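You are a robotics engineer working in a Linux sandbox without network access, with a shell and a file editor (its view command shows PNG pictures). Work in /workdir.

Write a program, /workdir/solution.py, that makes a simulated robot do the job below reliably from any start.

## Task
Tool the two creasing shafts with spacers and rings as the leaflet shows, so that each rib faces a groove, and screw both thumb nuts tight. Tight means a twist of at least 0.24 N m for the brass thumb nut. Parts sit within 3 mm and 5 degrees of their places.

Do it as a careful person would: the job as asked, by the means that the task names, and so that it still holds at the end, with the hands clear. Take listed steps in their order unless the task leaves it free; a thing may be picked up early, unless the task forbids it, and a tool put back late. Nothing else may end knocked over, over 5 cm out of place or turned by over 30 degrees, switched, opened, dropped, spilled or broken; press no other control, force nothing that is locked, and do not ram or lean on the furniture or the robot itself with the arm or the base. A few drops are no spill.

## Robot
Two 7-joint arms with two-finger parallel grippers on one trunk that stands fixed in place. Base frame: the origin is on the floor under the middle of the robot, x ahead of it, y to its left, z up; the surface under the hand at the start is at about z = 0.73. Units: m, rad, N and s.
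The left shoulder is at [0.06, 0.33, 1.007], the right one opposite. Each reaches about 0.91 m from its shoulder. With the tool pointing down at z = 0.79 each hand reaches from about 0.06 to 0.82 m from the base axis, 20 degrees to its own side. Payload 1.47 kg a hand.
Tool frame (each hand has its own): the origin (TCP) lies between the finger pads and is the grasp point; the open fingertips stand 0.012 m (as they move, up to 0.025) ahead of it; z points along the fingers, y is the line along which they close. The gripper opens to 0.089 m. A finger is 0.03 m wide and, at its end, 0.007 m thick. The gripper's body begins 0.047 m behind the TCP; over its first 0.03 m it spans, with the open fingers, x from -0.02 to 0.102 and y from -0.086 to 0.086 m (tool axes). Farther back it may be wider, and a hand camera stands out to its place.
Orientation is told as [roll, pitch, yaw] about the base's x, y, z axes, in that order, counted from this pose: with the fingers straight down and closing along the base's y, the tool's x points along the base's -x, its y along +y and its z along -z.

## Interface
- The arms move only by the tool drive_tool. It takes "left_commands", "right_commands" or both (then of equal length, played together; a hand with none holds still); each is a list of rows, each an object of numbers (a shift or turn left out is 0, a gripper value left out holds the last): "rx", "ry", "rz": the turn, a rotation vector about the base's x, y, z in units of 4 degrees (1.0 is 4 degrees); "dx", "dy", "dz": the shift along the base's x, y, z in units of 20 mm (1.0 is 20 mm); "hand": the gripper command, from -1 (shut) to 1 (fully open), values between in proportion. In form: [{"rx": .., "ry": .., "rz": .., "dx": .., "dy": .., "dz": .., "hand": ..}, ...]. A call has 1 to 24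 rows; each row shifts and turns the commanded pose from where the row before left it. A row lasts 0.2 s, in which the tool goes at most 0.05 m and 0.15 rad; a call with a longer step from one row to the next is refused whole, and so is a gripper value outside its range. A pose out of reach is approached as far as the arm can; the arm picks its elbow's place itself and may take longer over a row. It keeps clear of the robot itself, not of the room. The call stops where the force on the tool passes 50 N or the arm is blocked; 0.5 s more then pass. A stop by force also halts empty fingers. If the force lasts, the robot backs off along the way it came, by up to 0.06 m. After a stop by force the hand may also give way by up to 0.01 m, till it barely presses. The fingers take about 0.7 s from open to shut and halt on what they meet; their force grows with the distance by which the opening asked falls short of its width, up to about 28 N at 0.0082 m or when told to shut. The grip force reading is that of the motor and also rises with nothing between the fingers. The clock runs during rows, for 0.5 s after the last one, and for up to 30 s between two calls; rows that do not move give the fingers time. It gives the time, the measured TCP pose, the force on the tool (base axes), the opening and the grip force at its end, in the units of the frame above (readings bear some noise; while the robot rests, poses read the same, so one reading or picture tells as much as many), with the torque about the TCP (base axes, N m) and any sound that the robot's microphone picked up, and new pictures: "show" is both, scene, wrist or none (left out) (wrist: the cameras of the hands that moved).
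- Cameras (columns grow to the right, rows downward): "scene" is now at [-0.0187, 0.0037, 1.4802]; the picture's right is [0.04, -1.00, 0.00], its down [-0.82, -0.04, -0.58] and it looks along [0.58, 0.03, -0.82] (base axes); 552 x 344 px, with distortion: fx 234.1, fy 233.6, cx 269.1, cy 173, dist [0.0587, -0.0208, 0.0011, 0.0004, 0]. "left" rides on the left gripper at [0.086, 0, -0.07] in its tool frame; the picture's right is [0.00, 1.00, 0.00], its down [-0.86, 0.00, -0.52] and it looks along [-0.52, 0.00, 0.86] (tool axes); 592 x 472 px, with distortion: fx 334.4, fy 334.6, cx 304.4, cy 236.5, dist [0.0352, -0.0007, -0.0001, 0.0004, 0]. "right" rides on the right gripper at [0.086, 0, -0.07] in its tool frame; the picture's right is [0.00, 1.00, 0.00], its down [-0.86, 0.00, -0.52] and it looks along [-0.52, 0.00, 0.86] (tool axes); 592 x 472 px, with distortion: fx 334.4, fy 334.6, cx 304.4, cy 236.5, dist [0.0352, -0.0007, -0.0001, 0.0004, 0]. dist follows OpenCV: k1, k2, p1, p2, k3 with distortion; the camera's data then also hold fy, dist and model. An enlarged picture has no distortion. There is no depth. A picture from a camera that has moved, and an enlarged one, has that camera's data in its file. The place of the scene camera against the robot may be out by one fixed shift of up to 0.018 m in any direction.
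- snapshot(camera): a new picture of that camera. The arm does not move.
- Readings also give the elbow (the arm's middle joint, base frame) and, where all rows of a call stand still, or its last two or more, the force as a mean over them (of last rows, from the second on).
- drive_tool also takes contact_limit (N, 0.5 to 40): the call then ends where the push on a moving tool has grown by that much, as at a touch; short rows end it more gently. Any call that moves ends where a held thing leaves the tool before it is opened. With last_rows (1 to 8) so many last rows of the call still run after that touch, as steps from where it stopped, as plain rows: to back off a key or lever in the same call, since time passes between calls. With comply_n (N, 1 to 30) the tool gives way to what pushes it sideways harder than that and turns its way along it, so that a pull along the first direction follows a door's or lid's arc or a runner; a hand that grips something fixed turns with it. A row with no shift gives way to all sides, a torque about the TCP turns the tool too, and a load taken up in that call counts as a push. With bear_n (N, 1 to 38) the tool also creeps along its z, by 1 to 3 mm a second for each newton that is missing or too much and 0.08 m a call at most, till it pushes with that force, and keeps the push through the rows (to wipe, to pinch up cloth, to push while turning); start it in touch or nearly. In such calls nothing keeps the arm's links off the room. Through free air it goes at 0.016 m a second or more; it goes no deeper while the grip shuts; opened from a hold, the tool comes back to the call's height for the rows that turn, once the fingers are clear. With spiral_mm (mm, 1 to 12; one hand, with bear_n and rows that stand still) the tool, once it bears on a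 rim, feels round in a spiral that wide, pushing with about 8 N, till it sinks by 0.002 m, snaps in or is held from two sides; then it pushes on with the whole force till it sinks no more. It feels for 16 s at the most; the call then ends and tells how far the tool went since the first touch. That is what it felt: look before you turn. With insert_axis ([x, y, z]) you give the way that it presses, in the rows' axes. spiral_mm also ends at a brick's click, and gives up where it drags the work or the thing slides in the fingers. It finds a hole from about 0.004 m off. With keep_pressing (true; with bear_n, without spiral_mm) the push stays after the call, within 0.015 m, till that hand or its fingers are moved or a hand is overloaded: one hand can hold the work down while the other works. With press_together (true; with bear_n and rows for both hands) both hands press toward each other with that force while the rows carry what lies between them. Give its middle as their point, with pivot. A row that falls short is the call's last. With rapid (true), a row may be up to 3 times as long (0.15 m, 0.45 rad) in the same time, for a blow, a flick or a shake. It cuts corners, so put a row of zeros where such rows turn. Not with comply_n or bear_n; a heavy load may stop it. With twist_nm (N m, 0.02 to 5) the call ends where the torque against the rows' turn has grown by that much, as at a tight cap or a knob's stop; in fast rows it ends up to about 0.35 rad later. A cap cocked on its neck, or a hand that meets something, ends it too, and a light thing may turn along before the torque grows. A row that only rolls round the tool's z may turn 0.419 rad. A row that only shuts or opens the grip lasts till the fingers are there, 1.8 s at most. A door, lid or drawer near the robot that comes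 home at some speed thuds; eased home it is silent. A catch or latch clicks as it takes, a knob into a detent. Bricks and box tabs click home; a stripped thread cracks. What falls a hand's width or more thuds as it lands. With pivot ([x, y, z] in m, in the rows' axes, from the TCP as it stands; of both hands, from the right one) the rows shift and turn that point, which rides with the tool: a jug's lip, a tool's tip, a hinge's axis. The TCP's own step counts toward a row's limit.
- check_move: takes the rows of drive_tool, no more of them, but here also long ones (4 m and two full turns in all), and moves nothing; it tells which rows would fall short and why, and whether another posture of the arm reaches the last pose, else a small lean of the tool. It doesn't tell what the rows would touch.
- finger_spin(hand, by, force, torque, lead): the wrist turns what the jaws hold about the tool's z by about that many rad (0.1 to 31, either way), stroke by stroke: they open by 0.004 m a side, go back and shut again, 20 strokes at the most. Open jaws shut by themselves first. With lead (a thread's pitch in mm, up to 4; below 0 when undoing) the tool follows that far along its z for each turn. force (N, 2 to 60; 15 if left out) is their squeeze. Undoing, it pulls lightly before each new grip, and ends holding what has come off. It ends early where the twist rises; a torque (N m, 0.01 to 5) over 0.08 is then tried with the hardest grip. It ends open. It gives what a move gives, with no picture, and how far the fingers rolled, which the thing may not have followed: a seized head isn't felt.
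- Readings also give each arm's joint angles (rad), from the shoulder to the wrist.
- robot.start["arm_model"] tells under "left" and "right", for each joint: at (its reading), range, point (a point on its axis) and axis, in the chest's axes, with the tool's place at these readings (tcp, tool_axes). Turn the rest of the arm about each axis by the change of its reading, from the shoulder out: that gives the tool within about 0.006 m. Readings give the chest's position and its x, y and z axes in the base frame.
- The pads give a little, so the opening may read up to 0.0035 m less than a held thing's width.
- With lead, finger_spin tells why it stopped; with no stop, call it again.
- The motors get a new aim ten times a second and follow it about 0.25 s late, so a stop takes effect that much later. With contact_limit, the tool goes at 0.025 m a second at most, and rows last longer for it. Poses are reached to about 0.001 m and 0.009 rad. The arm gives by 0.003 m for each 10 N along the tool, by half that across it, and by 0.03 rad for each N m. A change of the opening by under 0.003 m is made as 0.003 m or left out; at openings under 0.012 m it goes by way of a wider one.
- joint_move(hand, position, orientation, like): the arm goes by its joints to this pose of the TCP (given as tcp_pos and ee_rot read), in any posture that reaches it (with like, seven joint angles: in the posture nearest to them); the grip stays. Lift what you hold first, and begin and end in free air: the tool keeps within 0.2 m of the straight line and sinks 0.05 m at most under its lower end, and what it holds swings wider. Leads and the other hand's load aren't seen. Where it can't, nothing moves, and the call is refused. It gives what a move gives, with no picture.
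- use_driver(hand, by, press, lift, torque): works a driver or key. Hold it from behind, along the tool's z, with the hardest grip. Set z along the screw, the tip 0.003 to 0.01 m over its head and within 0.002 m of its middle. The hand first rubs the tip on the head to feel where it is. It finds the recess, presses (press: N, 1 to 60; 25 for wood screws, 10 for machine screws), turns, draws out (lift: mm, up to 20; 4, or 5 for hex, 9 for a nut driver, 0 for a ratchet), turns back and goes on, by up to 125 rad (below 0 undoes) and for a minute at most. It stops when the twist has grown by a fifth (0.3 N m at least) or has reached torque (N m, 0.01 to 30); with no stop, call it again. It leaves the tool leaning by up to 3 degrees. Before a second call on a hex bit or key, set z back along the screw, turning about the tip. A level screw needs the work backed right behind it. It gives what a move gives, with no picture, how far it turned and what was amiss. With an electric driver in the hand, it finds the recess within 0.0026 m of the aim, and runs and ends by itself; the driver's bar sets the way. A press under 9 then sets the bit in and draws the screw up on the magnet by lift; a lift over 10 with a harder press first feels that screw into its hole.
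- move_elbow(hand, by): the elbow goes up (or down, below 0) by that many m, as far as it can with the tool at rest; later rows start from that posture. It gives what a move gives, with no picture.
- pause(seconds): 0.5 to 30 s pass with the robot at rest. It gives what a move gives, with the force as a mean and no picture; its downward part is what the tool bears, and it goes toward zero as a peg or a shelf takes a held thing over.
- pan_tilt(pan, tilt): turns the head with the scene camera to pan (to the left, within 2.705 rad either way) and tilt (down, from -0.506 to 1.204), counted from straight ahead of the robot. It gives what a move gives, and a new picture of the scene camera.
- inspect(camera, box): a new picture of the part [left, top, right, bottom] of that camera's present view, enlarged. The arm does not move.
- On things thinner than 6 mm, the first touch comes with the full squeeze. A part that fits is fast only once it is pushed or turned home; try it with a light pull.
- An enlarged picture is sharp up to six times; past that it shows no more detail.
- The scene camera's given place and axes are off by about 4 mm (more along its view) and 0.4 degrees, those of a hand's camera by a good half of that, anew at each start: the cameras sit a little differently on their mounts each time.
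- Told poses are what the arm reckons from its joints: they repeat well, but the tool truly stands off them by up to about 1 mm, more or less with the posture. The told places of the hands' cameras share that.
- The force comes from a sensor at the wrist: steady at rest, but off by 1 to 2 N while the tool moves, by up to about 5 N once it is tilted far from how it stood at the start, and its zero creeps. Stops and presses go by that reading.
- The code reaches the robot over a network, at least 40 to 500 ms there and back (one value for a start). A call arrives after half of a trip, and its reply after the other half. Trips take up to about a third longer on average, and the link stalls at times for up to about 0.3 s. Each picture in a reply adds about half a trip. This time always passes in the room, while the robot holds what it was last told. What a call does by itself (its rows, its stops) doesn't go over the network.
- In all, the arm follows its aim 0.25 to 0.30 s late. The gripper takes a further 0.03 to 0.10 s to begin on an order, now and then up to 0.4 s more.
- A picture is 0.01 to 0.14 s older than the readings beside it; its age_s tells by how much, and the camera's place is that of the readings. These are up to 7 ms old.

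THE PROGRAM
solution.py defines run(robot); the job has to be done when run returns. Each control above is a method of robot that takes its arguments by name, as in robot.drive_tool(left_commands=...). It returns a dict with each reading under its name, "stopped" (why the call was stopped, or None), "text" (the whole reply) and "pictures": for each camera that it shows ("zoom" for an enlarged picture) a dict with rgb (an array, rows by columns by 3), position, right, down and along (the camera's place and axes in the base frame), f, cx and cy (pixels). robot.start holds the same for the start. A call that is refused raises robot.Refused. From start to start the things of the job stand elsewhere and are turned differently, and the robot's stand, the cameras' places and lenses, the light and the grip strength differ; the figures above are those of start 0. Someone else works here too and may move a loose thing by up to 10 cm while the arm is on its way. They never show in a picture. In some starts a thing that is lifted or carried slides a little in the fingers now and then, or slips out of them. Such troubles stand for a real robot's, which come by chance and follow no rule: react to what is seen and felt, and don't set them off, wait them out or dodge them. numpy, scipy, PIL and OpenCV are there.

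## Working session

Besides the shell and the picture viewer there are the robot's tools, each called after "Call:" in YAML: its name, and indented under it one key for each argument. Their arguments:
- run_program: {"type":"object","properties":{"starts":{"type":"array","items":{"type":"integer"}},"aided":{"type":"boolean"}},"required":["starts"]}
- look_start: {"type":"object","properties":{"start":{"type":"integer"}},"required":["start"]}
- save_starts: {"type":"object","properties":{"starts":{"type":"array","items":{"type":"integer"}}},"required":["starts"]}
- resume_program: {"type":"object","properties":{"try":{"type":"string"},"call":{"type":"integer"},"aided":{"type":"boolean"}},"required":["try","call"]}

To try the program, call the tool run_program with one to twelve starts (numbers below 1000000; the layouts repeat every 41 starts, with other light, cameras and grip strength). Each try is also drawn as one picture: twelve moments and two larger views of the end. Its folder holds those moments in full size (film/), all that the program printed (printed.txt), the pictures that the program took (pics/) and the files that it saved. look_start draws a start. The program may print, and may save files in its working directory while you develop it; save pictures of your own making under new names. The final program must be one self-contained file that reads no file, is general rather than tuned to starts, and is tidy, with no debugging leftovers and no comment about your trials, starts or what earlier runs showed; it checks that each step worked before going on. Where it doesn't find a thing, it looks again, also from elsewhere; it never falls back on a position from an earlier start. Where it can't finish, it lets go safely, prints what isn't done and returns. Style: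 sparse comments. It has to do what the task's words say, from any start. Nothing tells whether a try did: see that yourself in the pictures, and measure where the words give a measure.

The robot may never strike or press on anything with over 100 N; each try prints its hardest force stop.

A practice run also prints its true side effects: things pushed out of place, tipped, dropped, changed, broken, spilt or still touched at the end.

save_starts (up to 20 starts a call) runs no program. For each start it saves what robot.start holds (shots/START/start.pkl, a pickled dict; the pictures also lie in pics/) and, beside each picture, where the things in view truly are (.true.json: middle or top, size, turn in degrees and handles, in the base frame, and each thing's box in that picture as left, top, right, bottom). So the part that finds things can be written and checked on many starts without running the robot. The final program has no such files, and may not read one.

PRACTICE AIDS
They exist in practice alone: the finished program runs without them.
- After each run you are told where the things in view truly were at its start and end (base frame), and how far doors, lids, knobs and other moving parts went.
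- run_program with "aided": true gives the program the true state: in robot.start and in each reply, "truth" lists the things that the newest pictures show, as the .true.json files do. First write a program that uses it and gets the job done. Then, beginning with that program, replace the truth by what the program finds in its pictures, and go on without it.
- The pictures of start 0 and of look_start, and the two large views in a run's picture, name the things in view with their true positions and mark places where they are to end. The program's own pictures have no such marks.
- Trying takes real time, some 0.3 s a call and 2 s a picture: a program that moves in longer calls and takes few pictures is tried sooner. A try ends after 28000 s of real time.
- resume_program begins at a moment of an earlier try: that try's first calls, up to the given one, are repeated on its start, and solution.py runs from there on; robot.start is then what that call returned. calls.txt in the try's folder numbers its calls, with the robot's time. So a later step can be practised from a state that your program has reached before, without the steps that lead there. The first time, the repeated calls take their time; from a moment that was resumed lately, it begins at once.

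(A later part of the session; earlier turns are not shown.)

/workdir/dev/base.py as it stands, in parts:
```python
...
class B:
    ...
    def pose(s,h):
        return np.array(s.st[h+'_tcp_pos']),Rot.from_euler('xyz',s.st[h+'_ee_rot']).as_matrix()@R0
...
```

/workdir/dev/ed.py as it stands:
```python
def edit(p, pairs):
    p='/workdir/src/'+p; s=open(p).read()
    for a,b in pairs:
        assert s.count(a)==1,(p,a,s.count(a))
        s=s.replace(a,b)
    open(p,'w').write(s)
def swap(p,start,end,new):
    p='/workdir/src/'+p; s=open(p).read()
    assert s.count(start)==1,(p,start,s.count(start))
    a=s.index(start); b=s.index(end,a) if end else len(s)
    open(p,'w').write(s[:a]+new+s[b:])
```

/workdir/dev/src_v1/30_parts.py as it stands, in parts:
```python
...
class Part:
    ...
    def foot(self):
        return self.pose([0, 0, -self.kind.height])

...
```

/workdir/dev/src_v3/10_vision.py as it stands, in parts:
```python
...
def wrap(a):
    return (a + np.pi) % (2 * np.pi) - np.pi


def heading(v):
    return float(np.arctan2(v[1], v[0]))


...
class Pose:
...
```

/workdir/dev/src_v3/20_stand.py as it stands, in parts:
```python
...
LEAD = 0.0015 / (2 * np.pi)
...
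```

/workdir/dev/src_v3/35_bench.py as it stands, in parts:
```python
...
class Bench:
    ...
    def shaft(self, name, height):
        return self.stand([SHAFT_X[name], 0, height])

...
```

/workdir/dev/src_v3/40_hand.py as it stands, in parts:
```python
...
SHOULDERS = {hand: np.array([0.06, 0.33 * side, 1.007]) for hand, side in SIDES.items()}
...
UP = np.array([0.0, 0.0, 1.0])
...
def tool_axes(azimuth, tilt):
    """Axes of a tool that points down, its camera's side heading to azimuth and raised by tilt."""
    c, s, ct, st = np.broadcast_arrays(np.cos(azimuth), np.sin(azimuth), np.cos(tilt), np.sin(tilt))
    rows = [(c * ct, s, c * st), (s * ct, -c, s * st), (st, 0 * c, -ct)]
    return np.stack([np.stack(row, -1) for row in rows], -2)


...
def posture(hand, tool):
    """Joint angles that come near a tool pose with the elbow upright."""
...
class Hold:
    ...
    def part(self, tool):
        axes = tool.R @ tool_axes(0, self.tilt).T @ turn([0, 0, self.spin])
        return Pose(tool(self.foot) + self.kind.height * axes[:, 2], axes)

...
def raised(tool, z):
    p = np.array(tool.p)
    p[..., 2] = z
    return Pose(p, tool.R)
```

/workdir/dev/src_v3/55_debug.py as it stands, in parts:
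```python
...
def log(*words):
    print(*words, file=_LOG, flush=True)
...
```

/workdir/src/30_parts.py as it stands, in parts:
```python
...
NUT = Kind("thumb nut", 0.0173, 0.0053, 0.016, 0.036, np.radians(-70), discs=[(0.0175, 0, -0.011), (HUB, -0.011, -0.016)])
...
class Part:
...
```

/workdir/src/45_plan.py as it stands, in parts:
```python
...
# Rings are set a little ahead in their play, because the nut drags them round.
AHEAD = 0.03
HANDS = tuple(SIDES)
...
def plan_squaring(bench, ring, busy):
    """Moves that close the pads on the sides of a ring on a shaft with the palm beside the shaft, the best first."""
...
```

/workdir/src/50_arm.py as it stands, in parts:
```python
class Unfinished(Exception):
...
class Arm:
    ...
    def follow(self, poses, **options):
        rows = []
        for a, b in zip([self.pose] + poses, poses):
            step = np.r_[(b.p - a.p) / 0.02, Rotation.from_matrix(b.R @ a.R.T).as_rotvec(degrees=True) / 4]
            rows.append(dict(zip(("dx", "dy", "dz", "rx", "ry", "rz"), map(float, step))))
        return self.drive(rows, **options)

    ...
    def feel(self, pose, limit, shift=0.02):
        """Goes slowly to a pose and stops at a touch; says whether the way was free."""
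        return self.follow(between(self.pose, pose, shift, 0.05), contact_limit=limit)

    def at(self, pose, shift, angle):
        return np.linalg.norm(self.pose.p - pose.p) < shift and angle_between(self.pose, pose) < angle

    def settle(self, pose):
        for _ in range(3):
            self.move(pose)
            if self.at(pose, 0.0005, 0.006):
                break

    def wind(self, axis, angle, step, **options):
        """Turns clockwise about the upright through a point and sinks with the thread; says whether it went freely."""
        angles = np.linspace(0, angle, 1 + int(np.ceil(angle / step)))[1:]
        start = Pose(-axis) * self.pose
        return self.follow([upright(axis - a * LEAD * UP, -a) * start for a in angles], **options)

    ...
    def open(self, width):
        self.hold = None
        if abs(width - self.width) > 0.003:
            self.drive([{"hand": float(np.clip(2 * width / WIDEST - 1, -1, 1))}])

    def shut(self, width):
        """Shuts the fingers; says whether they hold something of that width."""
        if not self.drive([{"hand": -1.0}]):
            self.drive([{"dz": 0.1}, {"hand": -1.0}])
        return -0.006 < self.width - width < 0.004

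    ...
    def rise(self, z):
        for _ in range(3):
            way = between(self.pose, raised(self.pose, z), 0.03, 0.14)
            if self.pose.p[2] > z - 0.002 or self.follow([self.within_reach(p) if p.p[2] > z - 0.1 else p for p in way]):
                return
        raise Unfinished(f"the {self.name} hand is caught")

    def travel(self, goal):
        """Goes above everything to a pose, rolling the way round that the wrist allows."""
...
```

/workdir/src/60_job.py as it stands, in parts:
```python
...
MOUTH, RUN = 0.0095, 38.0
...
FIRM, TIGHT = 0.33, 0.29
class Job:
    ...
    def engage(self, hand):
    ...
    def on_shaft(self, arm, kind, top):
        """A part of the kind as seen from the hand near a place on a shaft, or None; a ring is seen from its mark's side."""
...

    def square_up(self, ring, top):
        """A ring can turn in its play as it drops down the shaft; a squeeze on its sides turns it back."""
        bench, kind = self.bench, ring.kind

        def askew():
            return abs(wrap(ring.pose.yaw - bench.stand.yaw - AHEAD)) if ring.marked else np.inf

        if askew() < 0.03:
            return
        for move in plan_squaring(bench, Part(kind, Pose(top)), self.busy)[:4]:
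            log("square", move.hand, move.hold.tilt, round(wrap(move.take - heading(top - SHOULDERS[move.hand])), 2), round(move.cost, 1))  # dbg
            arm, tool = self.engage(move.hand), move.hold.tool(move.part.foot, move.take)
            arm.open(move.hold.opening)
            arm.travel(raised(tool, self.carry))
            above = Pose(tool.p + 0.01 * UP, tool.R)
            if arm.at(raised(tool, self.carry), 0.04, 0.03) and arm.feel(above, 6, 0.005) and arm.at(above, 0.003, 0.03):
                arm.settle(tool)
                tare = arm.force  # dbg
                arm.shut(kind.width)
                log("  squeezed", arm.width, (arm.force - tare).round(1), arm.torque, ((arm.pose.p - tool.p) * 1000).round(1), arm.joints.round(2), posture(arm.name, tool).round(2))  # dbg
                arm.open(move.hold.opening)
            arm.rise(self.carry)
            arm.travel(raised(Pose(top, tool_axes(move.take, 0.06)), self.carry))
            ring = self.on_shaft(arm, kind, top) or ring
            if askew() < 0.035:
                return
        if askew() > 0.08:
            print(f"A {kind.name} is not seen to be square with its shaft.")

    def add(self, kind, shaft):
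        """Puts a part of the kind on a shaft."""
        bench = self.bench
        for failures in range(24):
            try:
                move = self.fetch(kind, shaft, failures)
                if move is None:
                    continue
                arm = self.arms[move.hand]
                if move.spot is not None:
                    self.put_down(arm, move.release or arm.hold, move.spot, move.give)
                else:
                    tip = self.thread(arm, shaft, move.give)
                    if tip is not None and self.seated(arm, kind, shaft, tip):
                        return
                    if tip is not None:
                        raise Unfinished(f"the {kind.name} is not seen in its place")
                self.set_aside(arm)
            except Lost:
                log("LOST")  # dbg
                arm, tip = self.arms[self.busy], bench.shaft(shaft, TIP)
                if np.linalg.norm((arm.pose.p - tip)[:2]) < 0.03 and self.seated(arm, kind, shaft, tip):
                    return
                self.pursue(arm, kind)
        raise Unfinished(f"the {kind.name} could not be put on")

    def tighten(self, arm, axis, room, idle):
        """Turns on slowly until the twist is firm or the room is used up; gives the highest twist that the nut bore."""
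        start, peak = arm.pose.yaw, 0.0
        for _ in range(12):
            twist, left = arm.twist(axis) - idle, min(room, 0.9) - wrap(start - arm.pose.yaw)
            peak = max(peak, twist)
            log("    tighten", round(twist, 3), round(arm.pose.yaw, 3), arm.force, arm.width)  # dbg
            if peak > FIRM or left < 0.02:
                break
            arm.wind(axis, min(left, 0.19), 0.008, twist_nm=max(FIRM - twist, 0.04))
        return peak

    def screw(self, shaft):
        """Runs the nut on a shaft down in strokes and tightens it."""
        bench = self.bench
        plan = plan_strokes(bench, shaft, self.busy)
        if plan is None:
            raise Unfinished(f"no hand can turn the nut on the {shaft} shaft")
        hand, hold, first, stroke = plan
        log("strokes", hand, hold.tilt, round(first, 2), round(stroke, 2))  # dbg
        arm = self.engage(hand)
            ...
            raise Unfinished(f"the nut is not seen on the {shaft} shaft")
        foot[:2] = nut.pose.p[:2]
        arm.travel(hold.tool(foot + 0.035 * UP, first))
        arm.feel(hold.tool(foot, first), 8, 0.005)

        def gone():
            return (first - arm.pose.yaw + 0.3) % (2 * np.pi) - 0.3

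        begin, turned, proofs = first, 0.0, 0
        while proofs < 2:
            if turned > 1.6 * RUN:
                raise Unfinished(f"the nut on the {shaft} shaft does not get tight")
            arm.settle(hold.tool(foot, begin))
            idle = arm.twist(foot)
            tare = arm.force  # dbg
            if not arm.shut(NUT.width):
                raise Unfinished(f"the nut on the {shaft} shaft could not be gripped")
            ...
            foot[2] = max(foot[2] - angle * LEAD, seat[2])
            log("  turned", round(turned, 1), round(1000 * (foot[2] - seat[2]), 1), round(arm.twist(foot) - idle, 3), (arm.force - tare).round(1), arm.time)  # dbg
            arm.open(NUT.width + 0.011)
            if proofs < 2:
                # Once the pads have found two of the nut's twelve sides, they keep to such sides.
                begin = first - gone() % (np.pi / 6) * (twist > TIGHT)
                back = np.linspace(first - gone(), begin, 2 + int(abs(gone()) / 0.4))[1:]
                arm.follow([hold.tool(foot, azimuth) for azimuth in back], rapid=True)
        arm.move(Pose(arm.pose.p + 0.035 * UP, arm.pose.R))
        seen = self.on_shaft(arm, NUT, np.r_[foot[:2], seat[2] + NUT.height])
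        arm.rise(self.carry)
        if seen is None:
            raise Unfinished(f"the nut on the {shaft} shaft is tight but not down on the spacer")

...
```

```bash
cd /workdir && grep -n -A70 "strokes right" runs/024_start5/log.txt | cut -c1-200 | tail -72; grep -n -A140 "strokes left" runs/024_start33/log.txt | cut -c1-160 | sed -n 18,125p
```

```text
242:strokes right 0.0 3.19 5.4
243-  seated thumb nut 0.99 0.99 [0.4 0.8 0.1]  882.5
244-  grip [-0.4 -2.5  0.5] 0.0348
245-  turned 5.4 7.4 0.028 [-2.6 -3.4  0.1] 899.8
246-  grip [-0.7 -2.6  0.5] 0.0356
247-  turned 10.8 6.1 0.049 [ 0.4 -3.  -0.2] 918.5
248-  grip [-0.6 -2.1  0.5] 0.036
249-  turned 16.2 4.8 0.048 [ 0.  -3.5  0.4] 936.3
250-  grip [-0.6 -2.6 -0.1] 0.0348
251-  turned 21.6 3.5 0.047 [ 1.6 -3.2 -0.2] 954.3
252-  grip [ 0.3 -0.7  0.2] 0.0356
253-  turned 27.0 2.3 -0.029 [ 1.9 -0.4 -0.1] 972.4
254-  grip [-0.3 -0.8  0.4] 0.036
255-  turned 32.4 1.0 -0.03 [-0.5 -2.5  0.2] 990.5
256-  grip [2.8 0.3 0. ] 0.0352
257-  turned 37.8 0.0 0.042 [ 2.8  2.1 -1. ] 1024.8
258-  grip [0.  0.2 0. ] 0.0356
259-  stop right [ 0.6159 -0.0364  0.901 ] [ 0.5  0.4 -0.2] [-0.06  0.08 -0.02] 0.0348 ['stopped in row 8 (right hand): the torque grew by the amount asked; the commanded pose is now the measured one'
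260-    tighten 0.19 2.854 [ 0.5  0.2 -0.2] 0.0348
261-    tighten 0.2 2.842 [ 0.5  0.  -0.1] 0.0348
262-    tighten 0.19 2.83 [ 0.6  0.4 -0.3] 0.0348
263-    tighten 0.291 2.816 [0.7 0.4 0. ] 0.0348
264-    tighten 0.29 2.8 [ 0.4  0.3 -0.2] 0.0348
265-    tighten 0.26 2.788 [ 0.6  0.3 -0.2] 0.0348
266-    tighten 0.17 2.764 [ 0.5  0.4 -0.1] 0.0348
267-    tighten 0.132 2.749 [ 1.5  1.  -0.1] 0.0348
268-    tighten 0.061 2.732 [ 0.6  0.4 -0.2] 0.0348
269-    tighten 0.08 2.715 [-0.2 -0.2  0.7] 0.0348
270-    tighten 0.08 2.704 [ 0.  -0.1  0.6] 0.0348
271-    tighten 0.059 2.688 [-0.3 -0.5  0.8] 0.0348
272-    tighten 0.079 2.672 [-0.5 -0.3  0.4] 0.0348
273-    tighten 0.079 2.657 [-0.5 -0.5  0.9] 0.0348
274-    tighten 0.109 2.645 [-0.5 -0.3  0.6] 0.0348
275-    tighten 0.061 2.629 [ 1.4  0.9 -0.2] 0.0348
276-    tighten 0.09 2.61 [-0.1  0.1  0.6] 0.0348
277-    tighten 0.109 2.597 [-0.6 -0.3  0.7] 0.0348
278-    tighten 0.099 2.582 [-0.6  0.   0.1] 0.0348
279-    tighten 0.089 2.566 [-0.9  0.   0.8] 0.0348
280-    tighten 0.112 2.552 [ 1.5  1.4 -0.3] 0.0348
281-    tighten 0.119 2.535 [-1.1 -0.2  0.8] 0.0348
282-    tighten 0.142 2.526 [1.5 1.3 0.1] 0.0348
283-    tighten 0.109 2.509 [-1.  0.  1.] 0.0348
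284-    tighten 0.14 2.493 [ 0.2  0.3 -0.2] 0.0348
285-    tighten 0.122 2.477 [ 1.9  1.2 -0.2] 0.0348
286-    tighten 0.111 2.463 [ 0.7  0.4 -0.1] 0.0348
287-    tighten 0.119 2.449 [-0.6 -0.2  0.9] 0.0348
288-    tighten 0.1 2.433 [0.3 0.2 0.7] 0.0348
289-    tighten 0.11 2.419 [0.2 0.1 0.7] 0.0348
290-    tighten 0.112 2.404 [ 2.1  1.1 -0.2] 0.0348
291-    tighten 0.161 2.39 [1.4 0.4 0. ] 0.0348
292-    tighten 0.13 2.376 [-0.1  0.1 -0.2] 0.0348
293-    tighten 0.1 2.362 [0.5 0.5 0.1] 0.0348
294-    tighten 0.161 2.346 [ 0.9  0.6 -0.5] 0.0348
295-    tighten 0.139 2.332 [-0.9 -0.1  1.4] 0.0348
296-    tighten 0.152 2.318 [ 1.9  1.4 -0.2] 0.0348
297-    tighten 0.109 2.303 [-0.8  0.   0.5] 0.0348
298-    tighten 0.162 2.289 [2.  1.6 0. ] 0.0348
299-    tighten 0.169 2.271 [-1.2 -0.2  1.1] 0.0348
300-    tighten 0.172 2.257 [ 1.8  1.4 -0.1] 0.0348
301-    tighten 0.121 2.241 [ 0.8  0.9 -0.1] 0.0348
302-    tighten 0.159 2.227 [-1.1 -0.4  1.5] 0.0348
303-    tighten 0.161 2.213 [ 1.4  0.8 -0.1] 0.0348
304-    tighten 0.181 2.198 [0.9 0.6 0.2] 0.0348
305-    tighten 0.179 2.184 [-1.1 -0.3  1.5] 0.0348
306-  turned 38.8 0.0 0.179 [-1.4 -0.6  1.7] 1078.6
307-  seated thumb nut 0.91 0.91 [ 0.6 -0.2 -1.2]  1080.9
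197-    tighten 0.081 -2.987 [-1.   0.9  0.2] 0.036
198-    tighten 0.111 -3.002 [-0.9  0.7 -0.1] 0.036
199-    tighten 0.11 -3.018 [-0.5  0.1 -0.3] 0.0357
200-    tighten 0.09 -3.034 [-0.7  0.   0.1] 0.0357
201-    tighten 0.09 -3.049 [-0.2  0.1 -0.1] 0.0357
202-    tighten 0.07 -3.065 [-0.4  0.1 -0.2] 0.0357
203-    tighten 0.09 -3.074 [-0.6  0.1 -0.1] 0.0357
204-    tighten 0.06 -3.091 [-0.3  0.4 -0.2] 0.0357
205-    tighten 0.05 -3.107 [-0.7  0.3 -0.1] 0.0351
206-    tighten 0.03 -3.125 [-0.2  0.4 -0.6] 0.0351
207-    tighten 0.03 -3.137 [-0.2  0.1 -0.2] 0.0351
208-    tighten 0.01 3.13 [-0.6  0.4 -0.2] 0.0351
209-    tighten 0.02 3.118 [-0.4  0.2 -0.2] 0.0348
210-    tighten 0.13 3.1 [-0.7  0.2 -0.3] 0.0348
211-    tighten 0.17 3.091 [-0.7  0.  -0.4] 0.0348
212-    tighten 0.17 3.079 [-0.6  0.3 -0.5] 0.0348
213-    tighten 0.2 3.06 [-0.5 -0.2 -0.2] 0.0348
214-  turned 37.8 0.0 0.2 [-0.2 -0.1  0.4] 946.1
215-  grip [ 0.2 -0.1 -0.1] 0.0357
216-  stop left [ 0.625  -0.0056  0.8998] [-0.1  0.1 -0.8] [-0.02 -0.01 -0.22] 0.0348 ['stopped in row 5 (left hand): the torque grew by the amount asked; the c
217-    tighten 0.08 1.986 [ 0.2 -0.1 -0.5] 0.0348
218-    tighten 0.05 1.971 [-0.7  0.2 -0.3] 0.0348
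219-    tighten 0.03 1.955 [ 0.1 -0.3 -0.3] 0.0348
220-    tighten 0.01 1.938 [-0.5  0.  -0.1] 0.0348
221-    tighten 0.02 1.927 [-0.4  0.1 -0.5] 0.0348
222-    tighten -0.02 1.908 [-0.2  0.3 -0.3] 0.0348
223-    tighten 0.03 1.898 [-0.4  0.6 -0.3] 0.0348
224-    tighten -0.01 1.88 [-0.4  0.1 -0.5] 0.0348
225-    tighten 0.03 1.863 [-0.7  0.8  0.2] 0.0348
226-    tighten 0.03 1.85 [ 0.7 -0.1 -0.4] 0.0348
227-    tighten 0.03 1.835 [-0.4  0.  -0.4] 0.0348
228-    tighten 0.029 1.823 [-1.3  0.4  0.2] 0.0348
229-    tighten 0.029 1.807 [-1.   0.5 -0.1] 0.0348
230-    tighten 0.02 1.789 [ 0.2  0.  -0.3] 0.0348
231-    tighten 0.029 1.777 [-1.   0.2 -0.2] 0.0348
232-    tighten 0.03 1.761 [-0.1 -0.5 -0.4] 0.0348
233-    tighten 0.019 1.744 [-0.9 -0.1 -0.3] 0.0348
234-    tighten 0.03 1.732 [ 0.2 -0.2 -0.3] 0.0348
235-    tighten 0.02 1.714 [-0.4  0.2 -0.6] 0.0348
236-    tighten 0.029 1.704 [-1.2  0.8  0.3] 0.0348
237-    tighten 0.01 1.683 [-0.1 -0.1 -0.3] 0.0348
238-    tighten 0.029 1.673 [-1.2  0.2 -0.2] 0.0348
239-    tighten 0.01 1.655 [-0.2  0.  -0.4] 0.0348
240-    tighten 0.019 1.637 [-1.   0.6  0. ] 0.0348
241-    tighten 0.039 1.627 [-1.1  0.6 -0.2] 0.0348
242-    tighten 0.029 1.61 [-1.4  0.7 -0.1] 0.0348
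243-    tighten 0.04 1.599 [ 0.4 -0.4 -0.4] 0.0348
244-    tighten 0.019 1.58 [-0.8  0.1 -0.4] 0.0348
245-    tighten 0.04 1.564 [-0.4 -0.3 -0.6] 0.0348
246-    tighten 0.04 1.554 [ 0.  -0.1 -0.7] 0.0348
247-    tighten 0.04 1.538 [ 0.  -0.2 -0.4] 0.0348
248-    tighten 0.04 1.52 [-0.6  0.  -0.5] 0.0348
249-    tighten 0.04 1.505 [ 0.2 -0.5 -0.6] 0.0348
250-    tighten 0.05 1.494 [-0.4  0.5 -0.3] 0.0348
251-    tighten 0.03 1.477 [ 0.6 -0.6 -0.3] 0.0348
252-    tighten 0.04 1.458 [-0.6  0.  -0.4] 0.0348
253-    tighten 0.049 1.447 [-1.4  0.4  0.3] 0.0348
254-    tighten 0.05 1.432 [-0.3 -0.1 -0.7] 0.0348
255-    tighten 0.04 1.412 [-0.4  0.1 -0.1] 0.0348
256-    tighten 0.068 1.404 [-3.2  1.2  0.1] 0.0348
257-    tighten 0.06 1.386 [-0.1 -0.1 -0.3] 0.0348
258-    tighten 0.068 1.37 [-3.3  0.6 -0.4] 0.0348
259-    tighten 0.078 1.355 [-3.1  0.6 -0.7] 0.0348
260-    tighten 0.077 1.339 [-4.3  1.4  0.3] 0.0348
261-    tighten 0.108 1.325 [-3.6  1.2  0.3] 0.0348
262-    tighten 0.147 1.314 [-3.7  1.2  0.2] 0.0348
263-  turned 38.8 0.0 0.147 [-3.4  1.   0.5] 1010.6
264-  grip [-0.9  0.3  0.6] 0.036
265-  stop left [ 0.6252 -0.0056  0.9006] [-0.6  0.5 -0.1] [-0.07  0.03 -0.08] 0.036 ['stopped in row 2 (left hand): the torque grew by the amount asked; the co
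266-    tighten 0.11 2.151 [-0.5  0.2 -0.4] 0.036
267-    tighten 0.09 2.135 [-0.1  0.  -0.4] 0.036
268-    tighten 0.21 2.121 [-0.4 -0.1 -0.6] 0.036
269-    tighten 0.2 2.107 [-0.3  0.1 -0.5] 0.036
270-    tighten 0.16 2.093 [-0.5  0.1 -0.6] 0.036
271-    tighten 0.19 2.079 [-0.4 -0.2 -0.5] 0.036
272-    tighten 0.16 2.063 [-0.4  0.  -0.6] 0.036
273-    tighten 0.179 2.047 [-0.7 -0.2 -0.8] 0.036
274-    tighten 0.16 2.034 [-0.6 -0.1 -0.6] 0.036
275-    tighten 0.12 2.018 [-0.4  0.1 -0.7] 0.036
276-    tighten 0.14 2.002 [-0.8  0.2 -0.6] 0.036
277-    tighten 0.12 1.985 [-0.8  0.3 -0.6] 0.0357
278-    tighten 0.12 1.971 [-0.5  0.2 -0.5] 0.0357
279-    tighten 0.08 1.955 [-0.7 -0.1 -0.3] 0.0357
280-    tighten 0.1 1.939 [-0.6  0.3 -0.4] 0.0357
281-    tighten 0.07 1.924 [-0.4  0.2 -0.7] 0.0357
282-    tighten 0.07 1.908 [-0.4 -0.2 -0.5] 0.0357
283-    tighten 0.039 1.887 [-0.9  0.1 -0.5] 0.0351
284-    tighten 0.04 1.88 [-0.3 -0.2 -0.6] 0.0351
285-    tighten 0.03 1.863 [-0.6 -0.1 -0.6] 0.0351
286-    tighten 0.029 1.851 [-0.8 -0.1 -0.7] 0.0351
287-    tighten 0.03 1.833 [-0.6 -0.1 -0.3] 0.0348
288-    tighten 0.17 1.819 [-0.6 -0.1 -0.5] 0.0348
289-    tighten 0.22 1.807 [-0.6  0.  -0.6] 0.0348
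290-    tighten 0.22 1.795 [-0.5 -0.1 -1. ] 0.0348
291-    tighten 0.32 1.782 [-0.7 -0.2 -0.9] 0.0348
292-    tighten 0.4 1.767 [-0.4 -0.1 -0.6] 0.0348
293-  turned 39.8 0.0 0.4 [ 0.2 -0.3 -0.4] 1049.4
294-  seated thumb nut 0.99 0.99 [ 0.  -0.6 -0.7]  1052.0
295-checkpoint state_15_576.txt thumb nut rib
296-plan thumb nut rib right [ 0.582 -0.309  0.742] tilt 0.0 w 0.036 az 0.0 0.0 spot None release None cost 0.8
297-  seen [('thu', 0.5828, -0.3089, 0.7327, 0.94, 0.02, '')]
298-plan thumb nut rib right [ 0.583 -0.309  0.741] tilt 0.0 w 0.036 az 0.0 0.0 spot None release None cost 0.0
299-  close [0.8 0.4 2.3] 0.98 0.01 0.0
300-  empty 0.0
301-  seen [('thu', 0.6196, -0.2317, 0.7325, 0.67, 0.09, '')]
302-plan thumb nut rib right [ 0.619 -0.231  0.741] tilt 0.0 w 0.036 az 0.0 0.0 spot None release None cost 0.0
303-  close [0.4 0.3 2.7] 1.0 0.0 -0.0
304-  held 0.036 [-0.   0.  28.3] [-0.5 -0.4 28. ]
```

```bash
cd /workdir && cat dev/yaws.py; python3 dev/yaws.py 024 | cut -c1-220
```

```text
import sys,glob,re,ast,numpy as np
for run in sys.argv[1:]:
  for f in sorted(glob.glob(f'/workdir/runs/{run}*/log.txt')):
    rows=[];last=None;plan=None;drops=[];final={}
    for l in open(f):
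        if l.startswith('plan'): plan=l.split()
        m=re.match(r'  YAW (\w+) (\[.*?\]) mine (\S+) facet (\S+)',l)
        if not m: continue
        tag,items=m[1],ast.literal_eval(m[2])
        if tag=='before': last=(items,m[4])
        if tag=='opened':
            k=plan[1][:3]
            b=max([i for i in last[0] if i[0]==k],key=lambda i:i[1]); a=max([i for i in items if i[0]==k],key=lambda i:i[1])
            drops.append('%s %s t%s f%s %2dmm %+.0f>%+.0f'%(k,plan[4][0],plan[plan.index('tilt')+1],last[1][:2],round(1000*(b[1]-a[1])),b[2],a[2]))
    print(f.split('/')[-2],' | '.join(drops))
024_start11 gro r t0.0 f22 53mm +0>+1 | rib l t0.0 f22 57mm +0>+1 | gro r t0.0 f21 11mm +0>+1 | rib l t0.0 f22 12mm +0>+2 | gro r t0.0 f21  0mm +0>+0 | rib l t0.0 f22  0mm +0>+0
024_start14 gro r t0.0 f22 58mm -0>+2 | rib r t0.0 f22 55mm -0>-2 | gro l t0.0 f22 12mm -1>+1 | rib l t0.0 f22 13mm +0>+0 | gro r t0.0 f23  1mm -2>+0 | rib l t0.0 f22  1mm +0>+0
024_start20 gro r t0.19 f22 52mm +0>-2 | rib l t0.0 f22 57mm +1>-5 | gro r t0.12 f22 10mm +0>+1 | rib l t0.0 f22 13mm +0>-3 | gro r t0.12 f22  1mm +0>+0 | rib l t0.0 f22  2mm +1>+0
024_start26 gro l t0.0 f22 57mm +0>-1 | rib l t0.0 f21 57mm +0>+4 | gro r t0.0 f22 12mm +0>-2 | rib l t0.0 f21 11mm +0>+1 | gro r t0.27 f22  1mm +0>+0 | rib l t0.0 f21  0mm +0>+1
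024_start29 gro r t0.0 f22 55mm +0>+0 | rib r t0.0 f22 56mm -0>-6 | gro l t0.0 f23 11mm -0>-0 | rib l t0.0 f22 10mm -0>+1 | gro r t0.0 f22  0mm +1>+1 | rib l t0.0 f22  1mm +1>-0
024_start31 gro r t0.0 f23 57mm -1>+2 | rib l t0.19 f22 53mm -0>-0 | gro r t0.0 f22 13mm -0>+1 | rib l t0.38 f21  4mm +1>-0 | gro r t0.0 f22  0mm +1>+1 | rib r t0.06 f23  0mm -1>-1
024_start33 gro l t0.0 f22 56mm +1>-4 | rib l t0.0 f22 56mm -0>-6 | gro r t0.0 f23 13mm -0>-0 | rib r t0.06 f22 11mm +0>-2 | gro r t0.0 f44  1mm +2>+2 | rib l t0.0 f21  1mm +0>+0
024_start35 gro r t0.0 f21 56mm +2>+6 | rib l t0.06 f22 55mm -0>+2 | gro r t0.0 f21 11mm +1>+2 | rib l t0.06 f23 11mm -0>-3 | gro r t0.27 f22  1mm -0>-0 | rib l t0.06 f22  2mm -0>-0
024_start5 gro r t0.0 f21 56mm +1>-0 | rib r t0.06 f22 54mm +1>+1 | gro r t0.0 f21 14mm +1>+1 | rib l t0.0 f22 12mm +1>-0 | gro r t0.0 f22  1mm -0>+1 | rib r t0.27 f21  2mm +1>-0
024_start8 gro l t0.0 f22 58mm +0>-2 | rib l t0.0 f23 56mm -1>-3 | gro r t0.0 f22 13mm -1>+1 | rib l t0.0 f22 10mm +0>-1 | gro r t0.0 f22  1mm +0>+0 | rib l t0.0 f22  1mm +0>-1
```

```bash
cd /workdir && ls runs/024_start5/pics | tail -8; ls runs/024_start5/film | tail -5; grep -c YAW runs/024_start5/log.txt; grep "YAW" runs/024_start5/log.txt | tail -3; grep "YAW" runs/024_start33/log.txt | tail -3
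```

```text
570_zoom.json
570_zoom.png
579_zoom.json
579_zoom.png
585_zoom.json
585_zoom.png
704_zoom.json
704_zoom.png
07_528s.png
08_652s.png
09_765s.png
10_944s.png
11_1088s.png
34
  YAW after [('gro', 0.775, -0.4), ('gro', 0.819, 0.6), ('gro', 0.853, 0.6), ('rib', 0.775, 0.6), ('rib', 0.819, -0.4), ('rib', 0.853, -0.4)] mine None facet None 0.0464 [-0.1  0.2 -0.4] [-0.05 -0.01  0.  ]
  YAW after [('gro', 0.775, -0.4), ('gro', 0.819, 0.6), ('gro', 0.853, 0.6), ('rib', 0.775, 0.6), ('rib', 0.819, -0.4), ('rib', 0.853, -0.4)] mine None facet None 0.0484 [ 0.  -0.2 -0.7] [0.01 0.   0.  ]
  YAW after [('gro', 0.775, -1.4), ('gro', 0.819, -0.4), ('gro', 0.853, -0.4), ('rib', 0.775, 0.6), ('rib', 0.819, -0.4), ('rib', 0.853, -0.4)] mine None facet None 0.0484 [ 0.5  0.  -0.2] [0.   0.07 0.  ]
  YAW after [('gro', 0.775, -4.5), ('gro', 0.819, -0.5), ('gro', 0.853, 1.5), ('rib', 0.775, -6.5), ('rib', 0.819, -1.5), ('rib', 0.853, 0.5)] mine None facet None 0.0468 [ 0.   0.1 -0.1] [-0.01  0.01  0.  ]
  YAW after [('gro', 0.775, -4.5), ('gro', 0.819, -0.5), ('gro', 0.853, 1.5), ('rib', 0.775, -6.5), ('rib', 0.819, -1.5), ('rib', 0.853, 0.5)] mine None facet None 0.0477 [-0.7 -0.3 -0.1] [ 0.04 -0.09  0.  ]
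  YAW after [('gro', 0.775, -5.5), ('gro', 0.819, -2.5), ('gro', 0.853, -1.5), ('rib', 0.775, -6.5), ('rib', 0.819, -1.5), ('rib', 0.853, 0.5)] mine None facet None 0.0483 [ 0.8 -0.6 -0.8] [ 0.09  0.12 -0.01]
```

```bash
cd /workdir && for d in runs/024_* runs/026_*; do echo -n "$d: "; grep -E "^  grip|^strokes" $d/log.txt | awk '/strokes/{printf " | t%s ", $3; next} {printf "%s ", substr($NF,4)}' | cut -c1-200; echo; done; cat dev/ed.py
```

```text
runs/024_start11:  | t0.0 357 35 361 361 35 357 361 353  | t0.0 35 357 357 361 35 357 361 357 

runs/024_start14:  | t0.0 359 355 348 355 355 348 355 355  | t0.0 348 355 359 352 355 359 352 355 

runs/024_start20:  | t0.12 355 36 348 36 355 355 36 348 36 355 36 355 352 36 348 36  | t0.0 36 355 348 355 36 352 355 

runs/024_start26:  | t0.0 36 352 355 36 352 355 36 355  | t0.0 36 352 355 36 36 352 355 

runs/024_start29:  | t0.0 348 356 359 351 356 359 356 356  | t0.0 356 348 356 359 351 356 359 359 

runs/024_start31:  | t0.0 36 356 351 36 36 349 356 36  | t0.0 36 351 356 36 356 351 356 36 

runs/024_start33:  | t0.0 348 357 357 36 351 357 36 357 36  | t0.0 351 357 357 36 351 357 36 357 

runs/024_start35:  | t0.0 356 352 361 361 348 356 361 361  | t0.0 352 356 361 352 356 361 356 

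runs/024_start5:  | t0.0 356 352 356 36 352 356 36 36  | t0.0 348 356 36 348 356 36 352 356 

runs/024_start8:  | t0.0 358 352 352 358 355 349 355 358  | t0.0 358 355 349 355 358 349 355 

runs/026_start10:  | t0.0 36 355 352 355 36 348 355 36 352 348 348 348 348 348 348 348 352 352 352 352 352 355 352 355 355 355 355 355 355 355 

runs/026_start11:  | t0.0 357 353 357 361 35 357 357 357 361 361 361 361 361 357 357 357 357 357 353 353 353 353 353 353 35 35 35 35 35 35 35 

runs/026_start17:  | t0.0 347 36 357 347 357 36 353 357 357 357 357 357 353 353 353 353 347 347 347 347 347 347 347 347 347 353 353 353 353 353 353 

runs/026_start18:  | t0.0 356 36 351 356 36 356 349 356 356 356 356 356 351 351 351 349 349 349 349 349 349 349 349 349 351 351 351 351 351 351 351 

runs/026_start22:  | t0.0 355 359 348 355 359 355 355 355 359 359 359 359 359 359 359 359 359 359 359 355 355 355 355 355 355 355 355 355 355 355 355 

runs/026_start33:  | t0.0 348 357 357 36 351 357 36 357 357 357 357 357 36 36 36 36 36 36 36 36 36 357 357 357 357 357 357 357 357 357 357 

runs/026_start36:  | t0.0 361 356 353 356 361 347 356 356 361 361 361 361 361 361 361 361 361 361 361 361 361 347 356 356  | t0.0 353 356 361 347 356 361 353 356 361 361 361 361 361 356 356 356 356 356 353 353 353 353 

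runs/026_start39:  | t0.0 353 36 355 348 355 36 353 355 36 355 355 355 355 355 353 353 353 353 353 353 353 348 348 348 348 348 348 348 348 348 348 

def edit(p, pairs):
    p='/workdir/src/'+p; s=open(p).read()
    for a,b in pairs:
        assert s.count(a)==1,(p,a,s.count(a))
        s=s.replace(a,b)
    open(p,'w').write(s)
def swap(p,start,end,new):
    p='/workdir/src/'+p; s=open(p).read()
    assert s.count(start)==1,(p,start,s.count(start))
    a=s.index(start); b=s.index(end,a) if end else len(s)
    open(p,'w').write(s[:a]+new+s[b:])
```

```bash
cd /workdir && cp -r src dev/src_v4
python3 - <<'E'
import sys; sys.path.insert(0,'dev')
from ed import *
swap('60_job.py','    def tighten(self','    def screw(self','''    def tighten(self, arm, axis, room, idle, goal):
        """Turns on in small steps; says whether the twist has reached the goal."""
        twist = goal
        while room > 0:
            step = np.clip((FIRM + 0.08 - twist) / 9, 0.015, 0.04)
            arm.wind(axis, step, step)
            room, twist = room - step, arm.twist(axis) - idle
            log("    tighten", round(twist, 3), round(arm.pose.yaw, 3), arm.force, arm.width)  # dbg
            if twist > goal:
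                return True
        return False

''')
swap('60_job.py','        begin, turned, proofs = first','        arm.move(Pose(arm.pose.p + 0.035 * UP, arm.pose.R))','''        begin, turned, goal, tight = first, 0.0, FIRM, False
        while not tight:
            if turned > 1.6 * RUN:
                raise Unfinished(f"the nut on the {shaft} shaft does not get tight")
            arm.settle(hold.tool(foot, begin))
            idle = arm.twist(foot)
            tare = arm.force  # dbg
            if not arm.shut(NUT.width):
                raise Unfinished(f"the nut on the {shaft} shaft could not be gripped")
            log("  grip", (arm.force - tare).round(1), arm.width)  # dbg
            room = stroke - (first - begin)
            brisk = np.clip(RUN - 5 - turned, 0, room)
            if not (arm.wind(foot, brisk, 0.14, twist_nm=0.13) and arm.wind(foot, room - brisk, 0.05, twist_nm=0.13)):
                tight = self.tighten(arm, foot, min(stroke - gone(), 0.9), idle, goal)
                goal = max(goal - 0.01, TIGHT)
            angle, on_corners = gone() - (first - begin), arm.width > NUT.width - 0.0006
            turned += max(angle, 1.0)
            foot[2] = max(foot[2] - angle * LEAD, seat[2])
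            log("  turned", round(turned, 1), round(1000 * (foot[2] - seat[2]), 1), round(arm.twist(foot) - idle, 3), (arm.force - tare).round(1), arm.time)  # dbg
            arm.open(NUT.width + 0.011)
            if not tight:
                # The pads bear most on two of the nut's twelve sides; once they have found them, they keep to sides.
                begin = first - (gone() + 0.16 * on_corners) % (np.pi / 6)
                back = np.linspace(first - gone(), begin, 2 + int(abs(gone()) / 0.4))[1:]
                arm.follow([hold.tool(foot, azimuth) for azimuth in back], rapid=True)
''')
swap('60_job.py','    def square_up(self','    def add(self','''    def square_up(self, ring, top):
        """A ring can turn in its play as it drops down the shaft; this takes it by its sides and turns it back."""
        bench, kind = self.bench, ring.kind

        def askew():
            return wrap(ring.pose.yaw - bench.stand.yaw - AHEAD) if ring.marked else 0.0

        def square_enough(within):
            return ring.marked and abs(askew()) < within

        if square_enough(0.04):
            return
        for move in plan_squaring(bench, Part(kind, Pose(top)), self.busy)[:4]:
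            log("square", move.hand, move.hold.tilt, round(wrap(move.take - heading(top - SHOULDERS[move.hand])), 2), round(move.cost, 1))  # dbg
            arm, tool = self.engage(move.hand), move.hold.tool(move.part.foot, move.take + askew())
            arm.open(move.hold.opening)
            arm.travel(raised(tool, self.carry))
            above = Pose(tool.p + 0.01 * UP, tool.R)
            if arm.at(raised(tool, self.carry), 0.04, 0.03) and arm.feel(above, 6, 0.005) and arm.at(above, 0.003, 0.03):
                arm.settle(tool)
                tare = arm.force  # dbg
                if arm.shut(kind.width):
                    arm.wind(top, askew(), 0.03)
                log("  squeezed", arm.width, (arm.force - tare).round(1), arm.torque, ((arm.pose.p - tool.p) * 1000).round(1), arm.joints.round(2), posture(arm.name, tool).round(2))  # dbg
                arm.open(move.hold.opening)
            arm.rise(self.carry)
            arm.travel(raised(Pose(top, tool_axes(move.take, 0.06)), self.carry))
            ring = self.on_shaft(arm, kind, top) or ring
            if square_enough(0.04):
                return
        if not square_enough(0.08):
            print(f"A {kind.name} is not seen to be square with its shaft.")

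''')
edit('50_arm.py',[('int(np.ceil(angle / step))','int(np.ceil(abs(angle) / step))')])
edit('45_plan.py',[('AHEAD = 0.03','AHEAD = 0.025')])
edit('60_job.py',[('''        arm.move(Pose(arm.pose.p + 0.035 * UP, arm.pose.R))
        seen =''','''        arm.move(Pose(arm.pose.p + 0.035 * UP, arm.pose.R))
        seen =''')])
E
python3 dev/build.py; grep -n "def wind" -A6 src/50_arm.py
```

```text
1926 lines
82:    def wind(self, axis, angle, step, **options):
83-        """Turns clockwise about the upright through a point and sinks with the thread; says whether it went freely."""
84-        angles = np.linspace(0, angle, 1 + int(np.ceil(abs(angle) / step)))[1:]
85-        start = Pose(-axis) * self.pose
86-        return self.follow([upright(axis - a * LEAD * UP, -a) * start for a in angles], **options)
87-
88-    def twist(self, axis):
```

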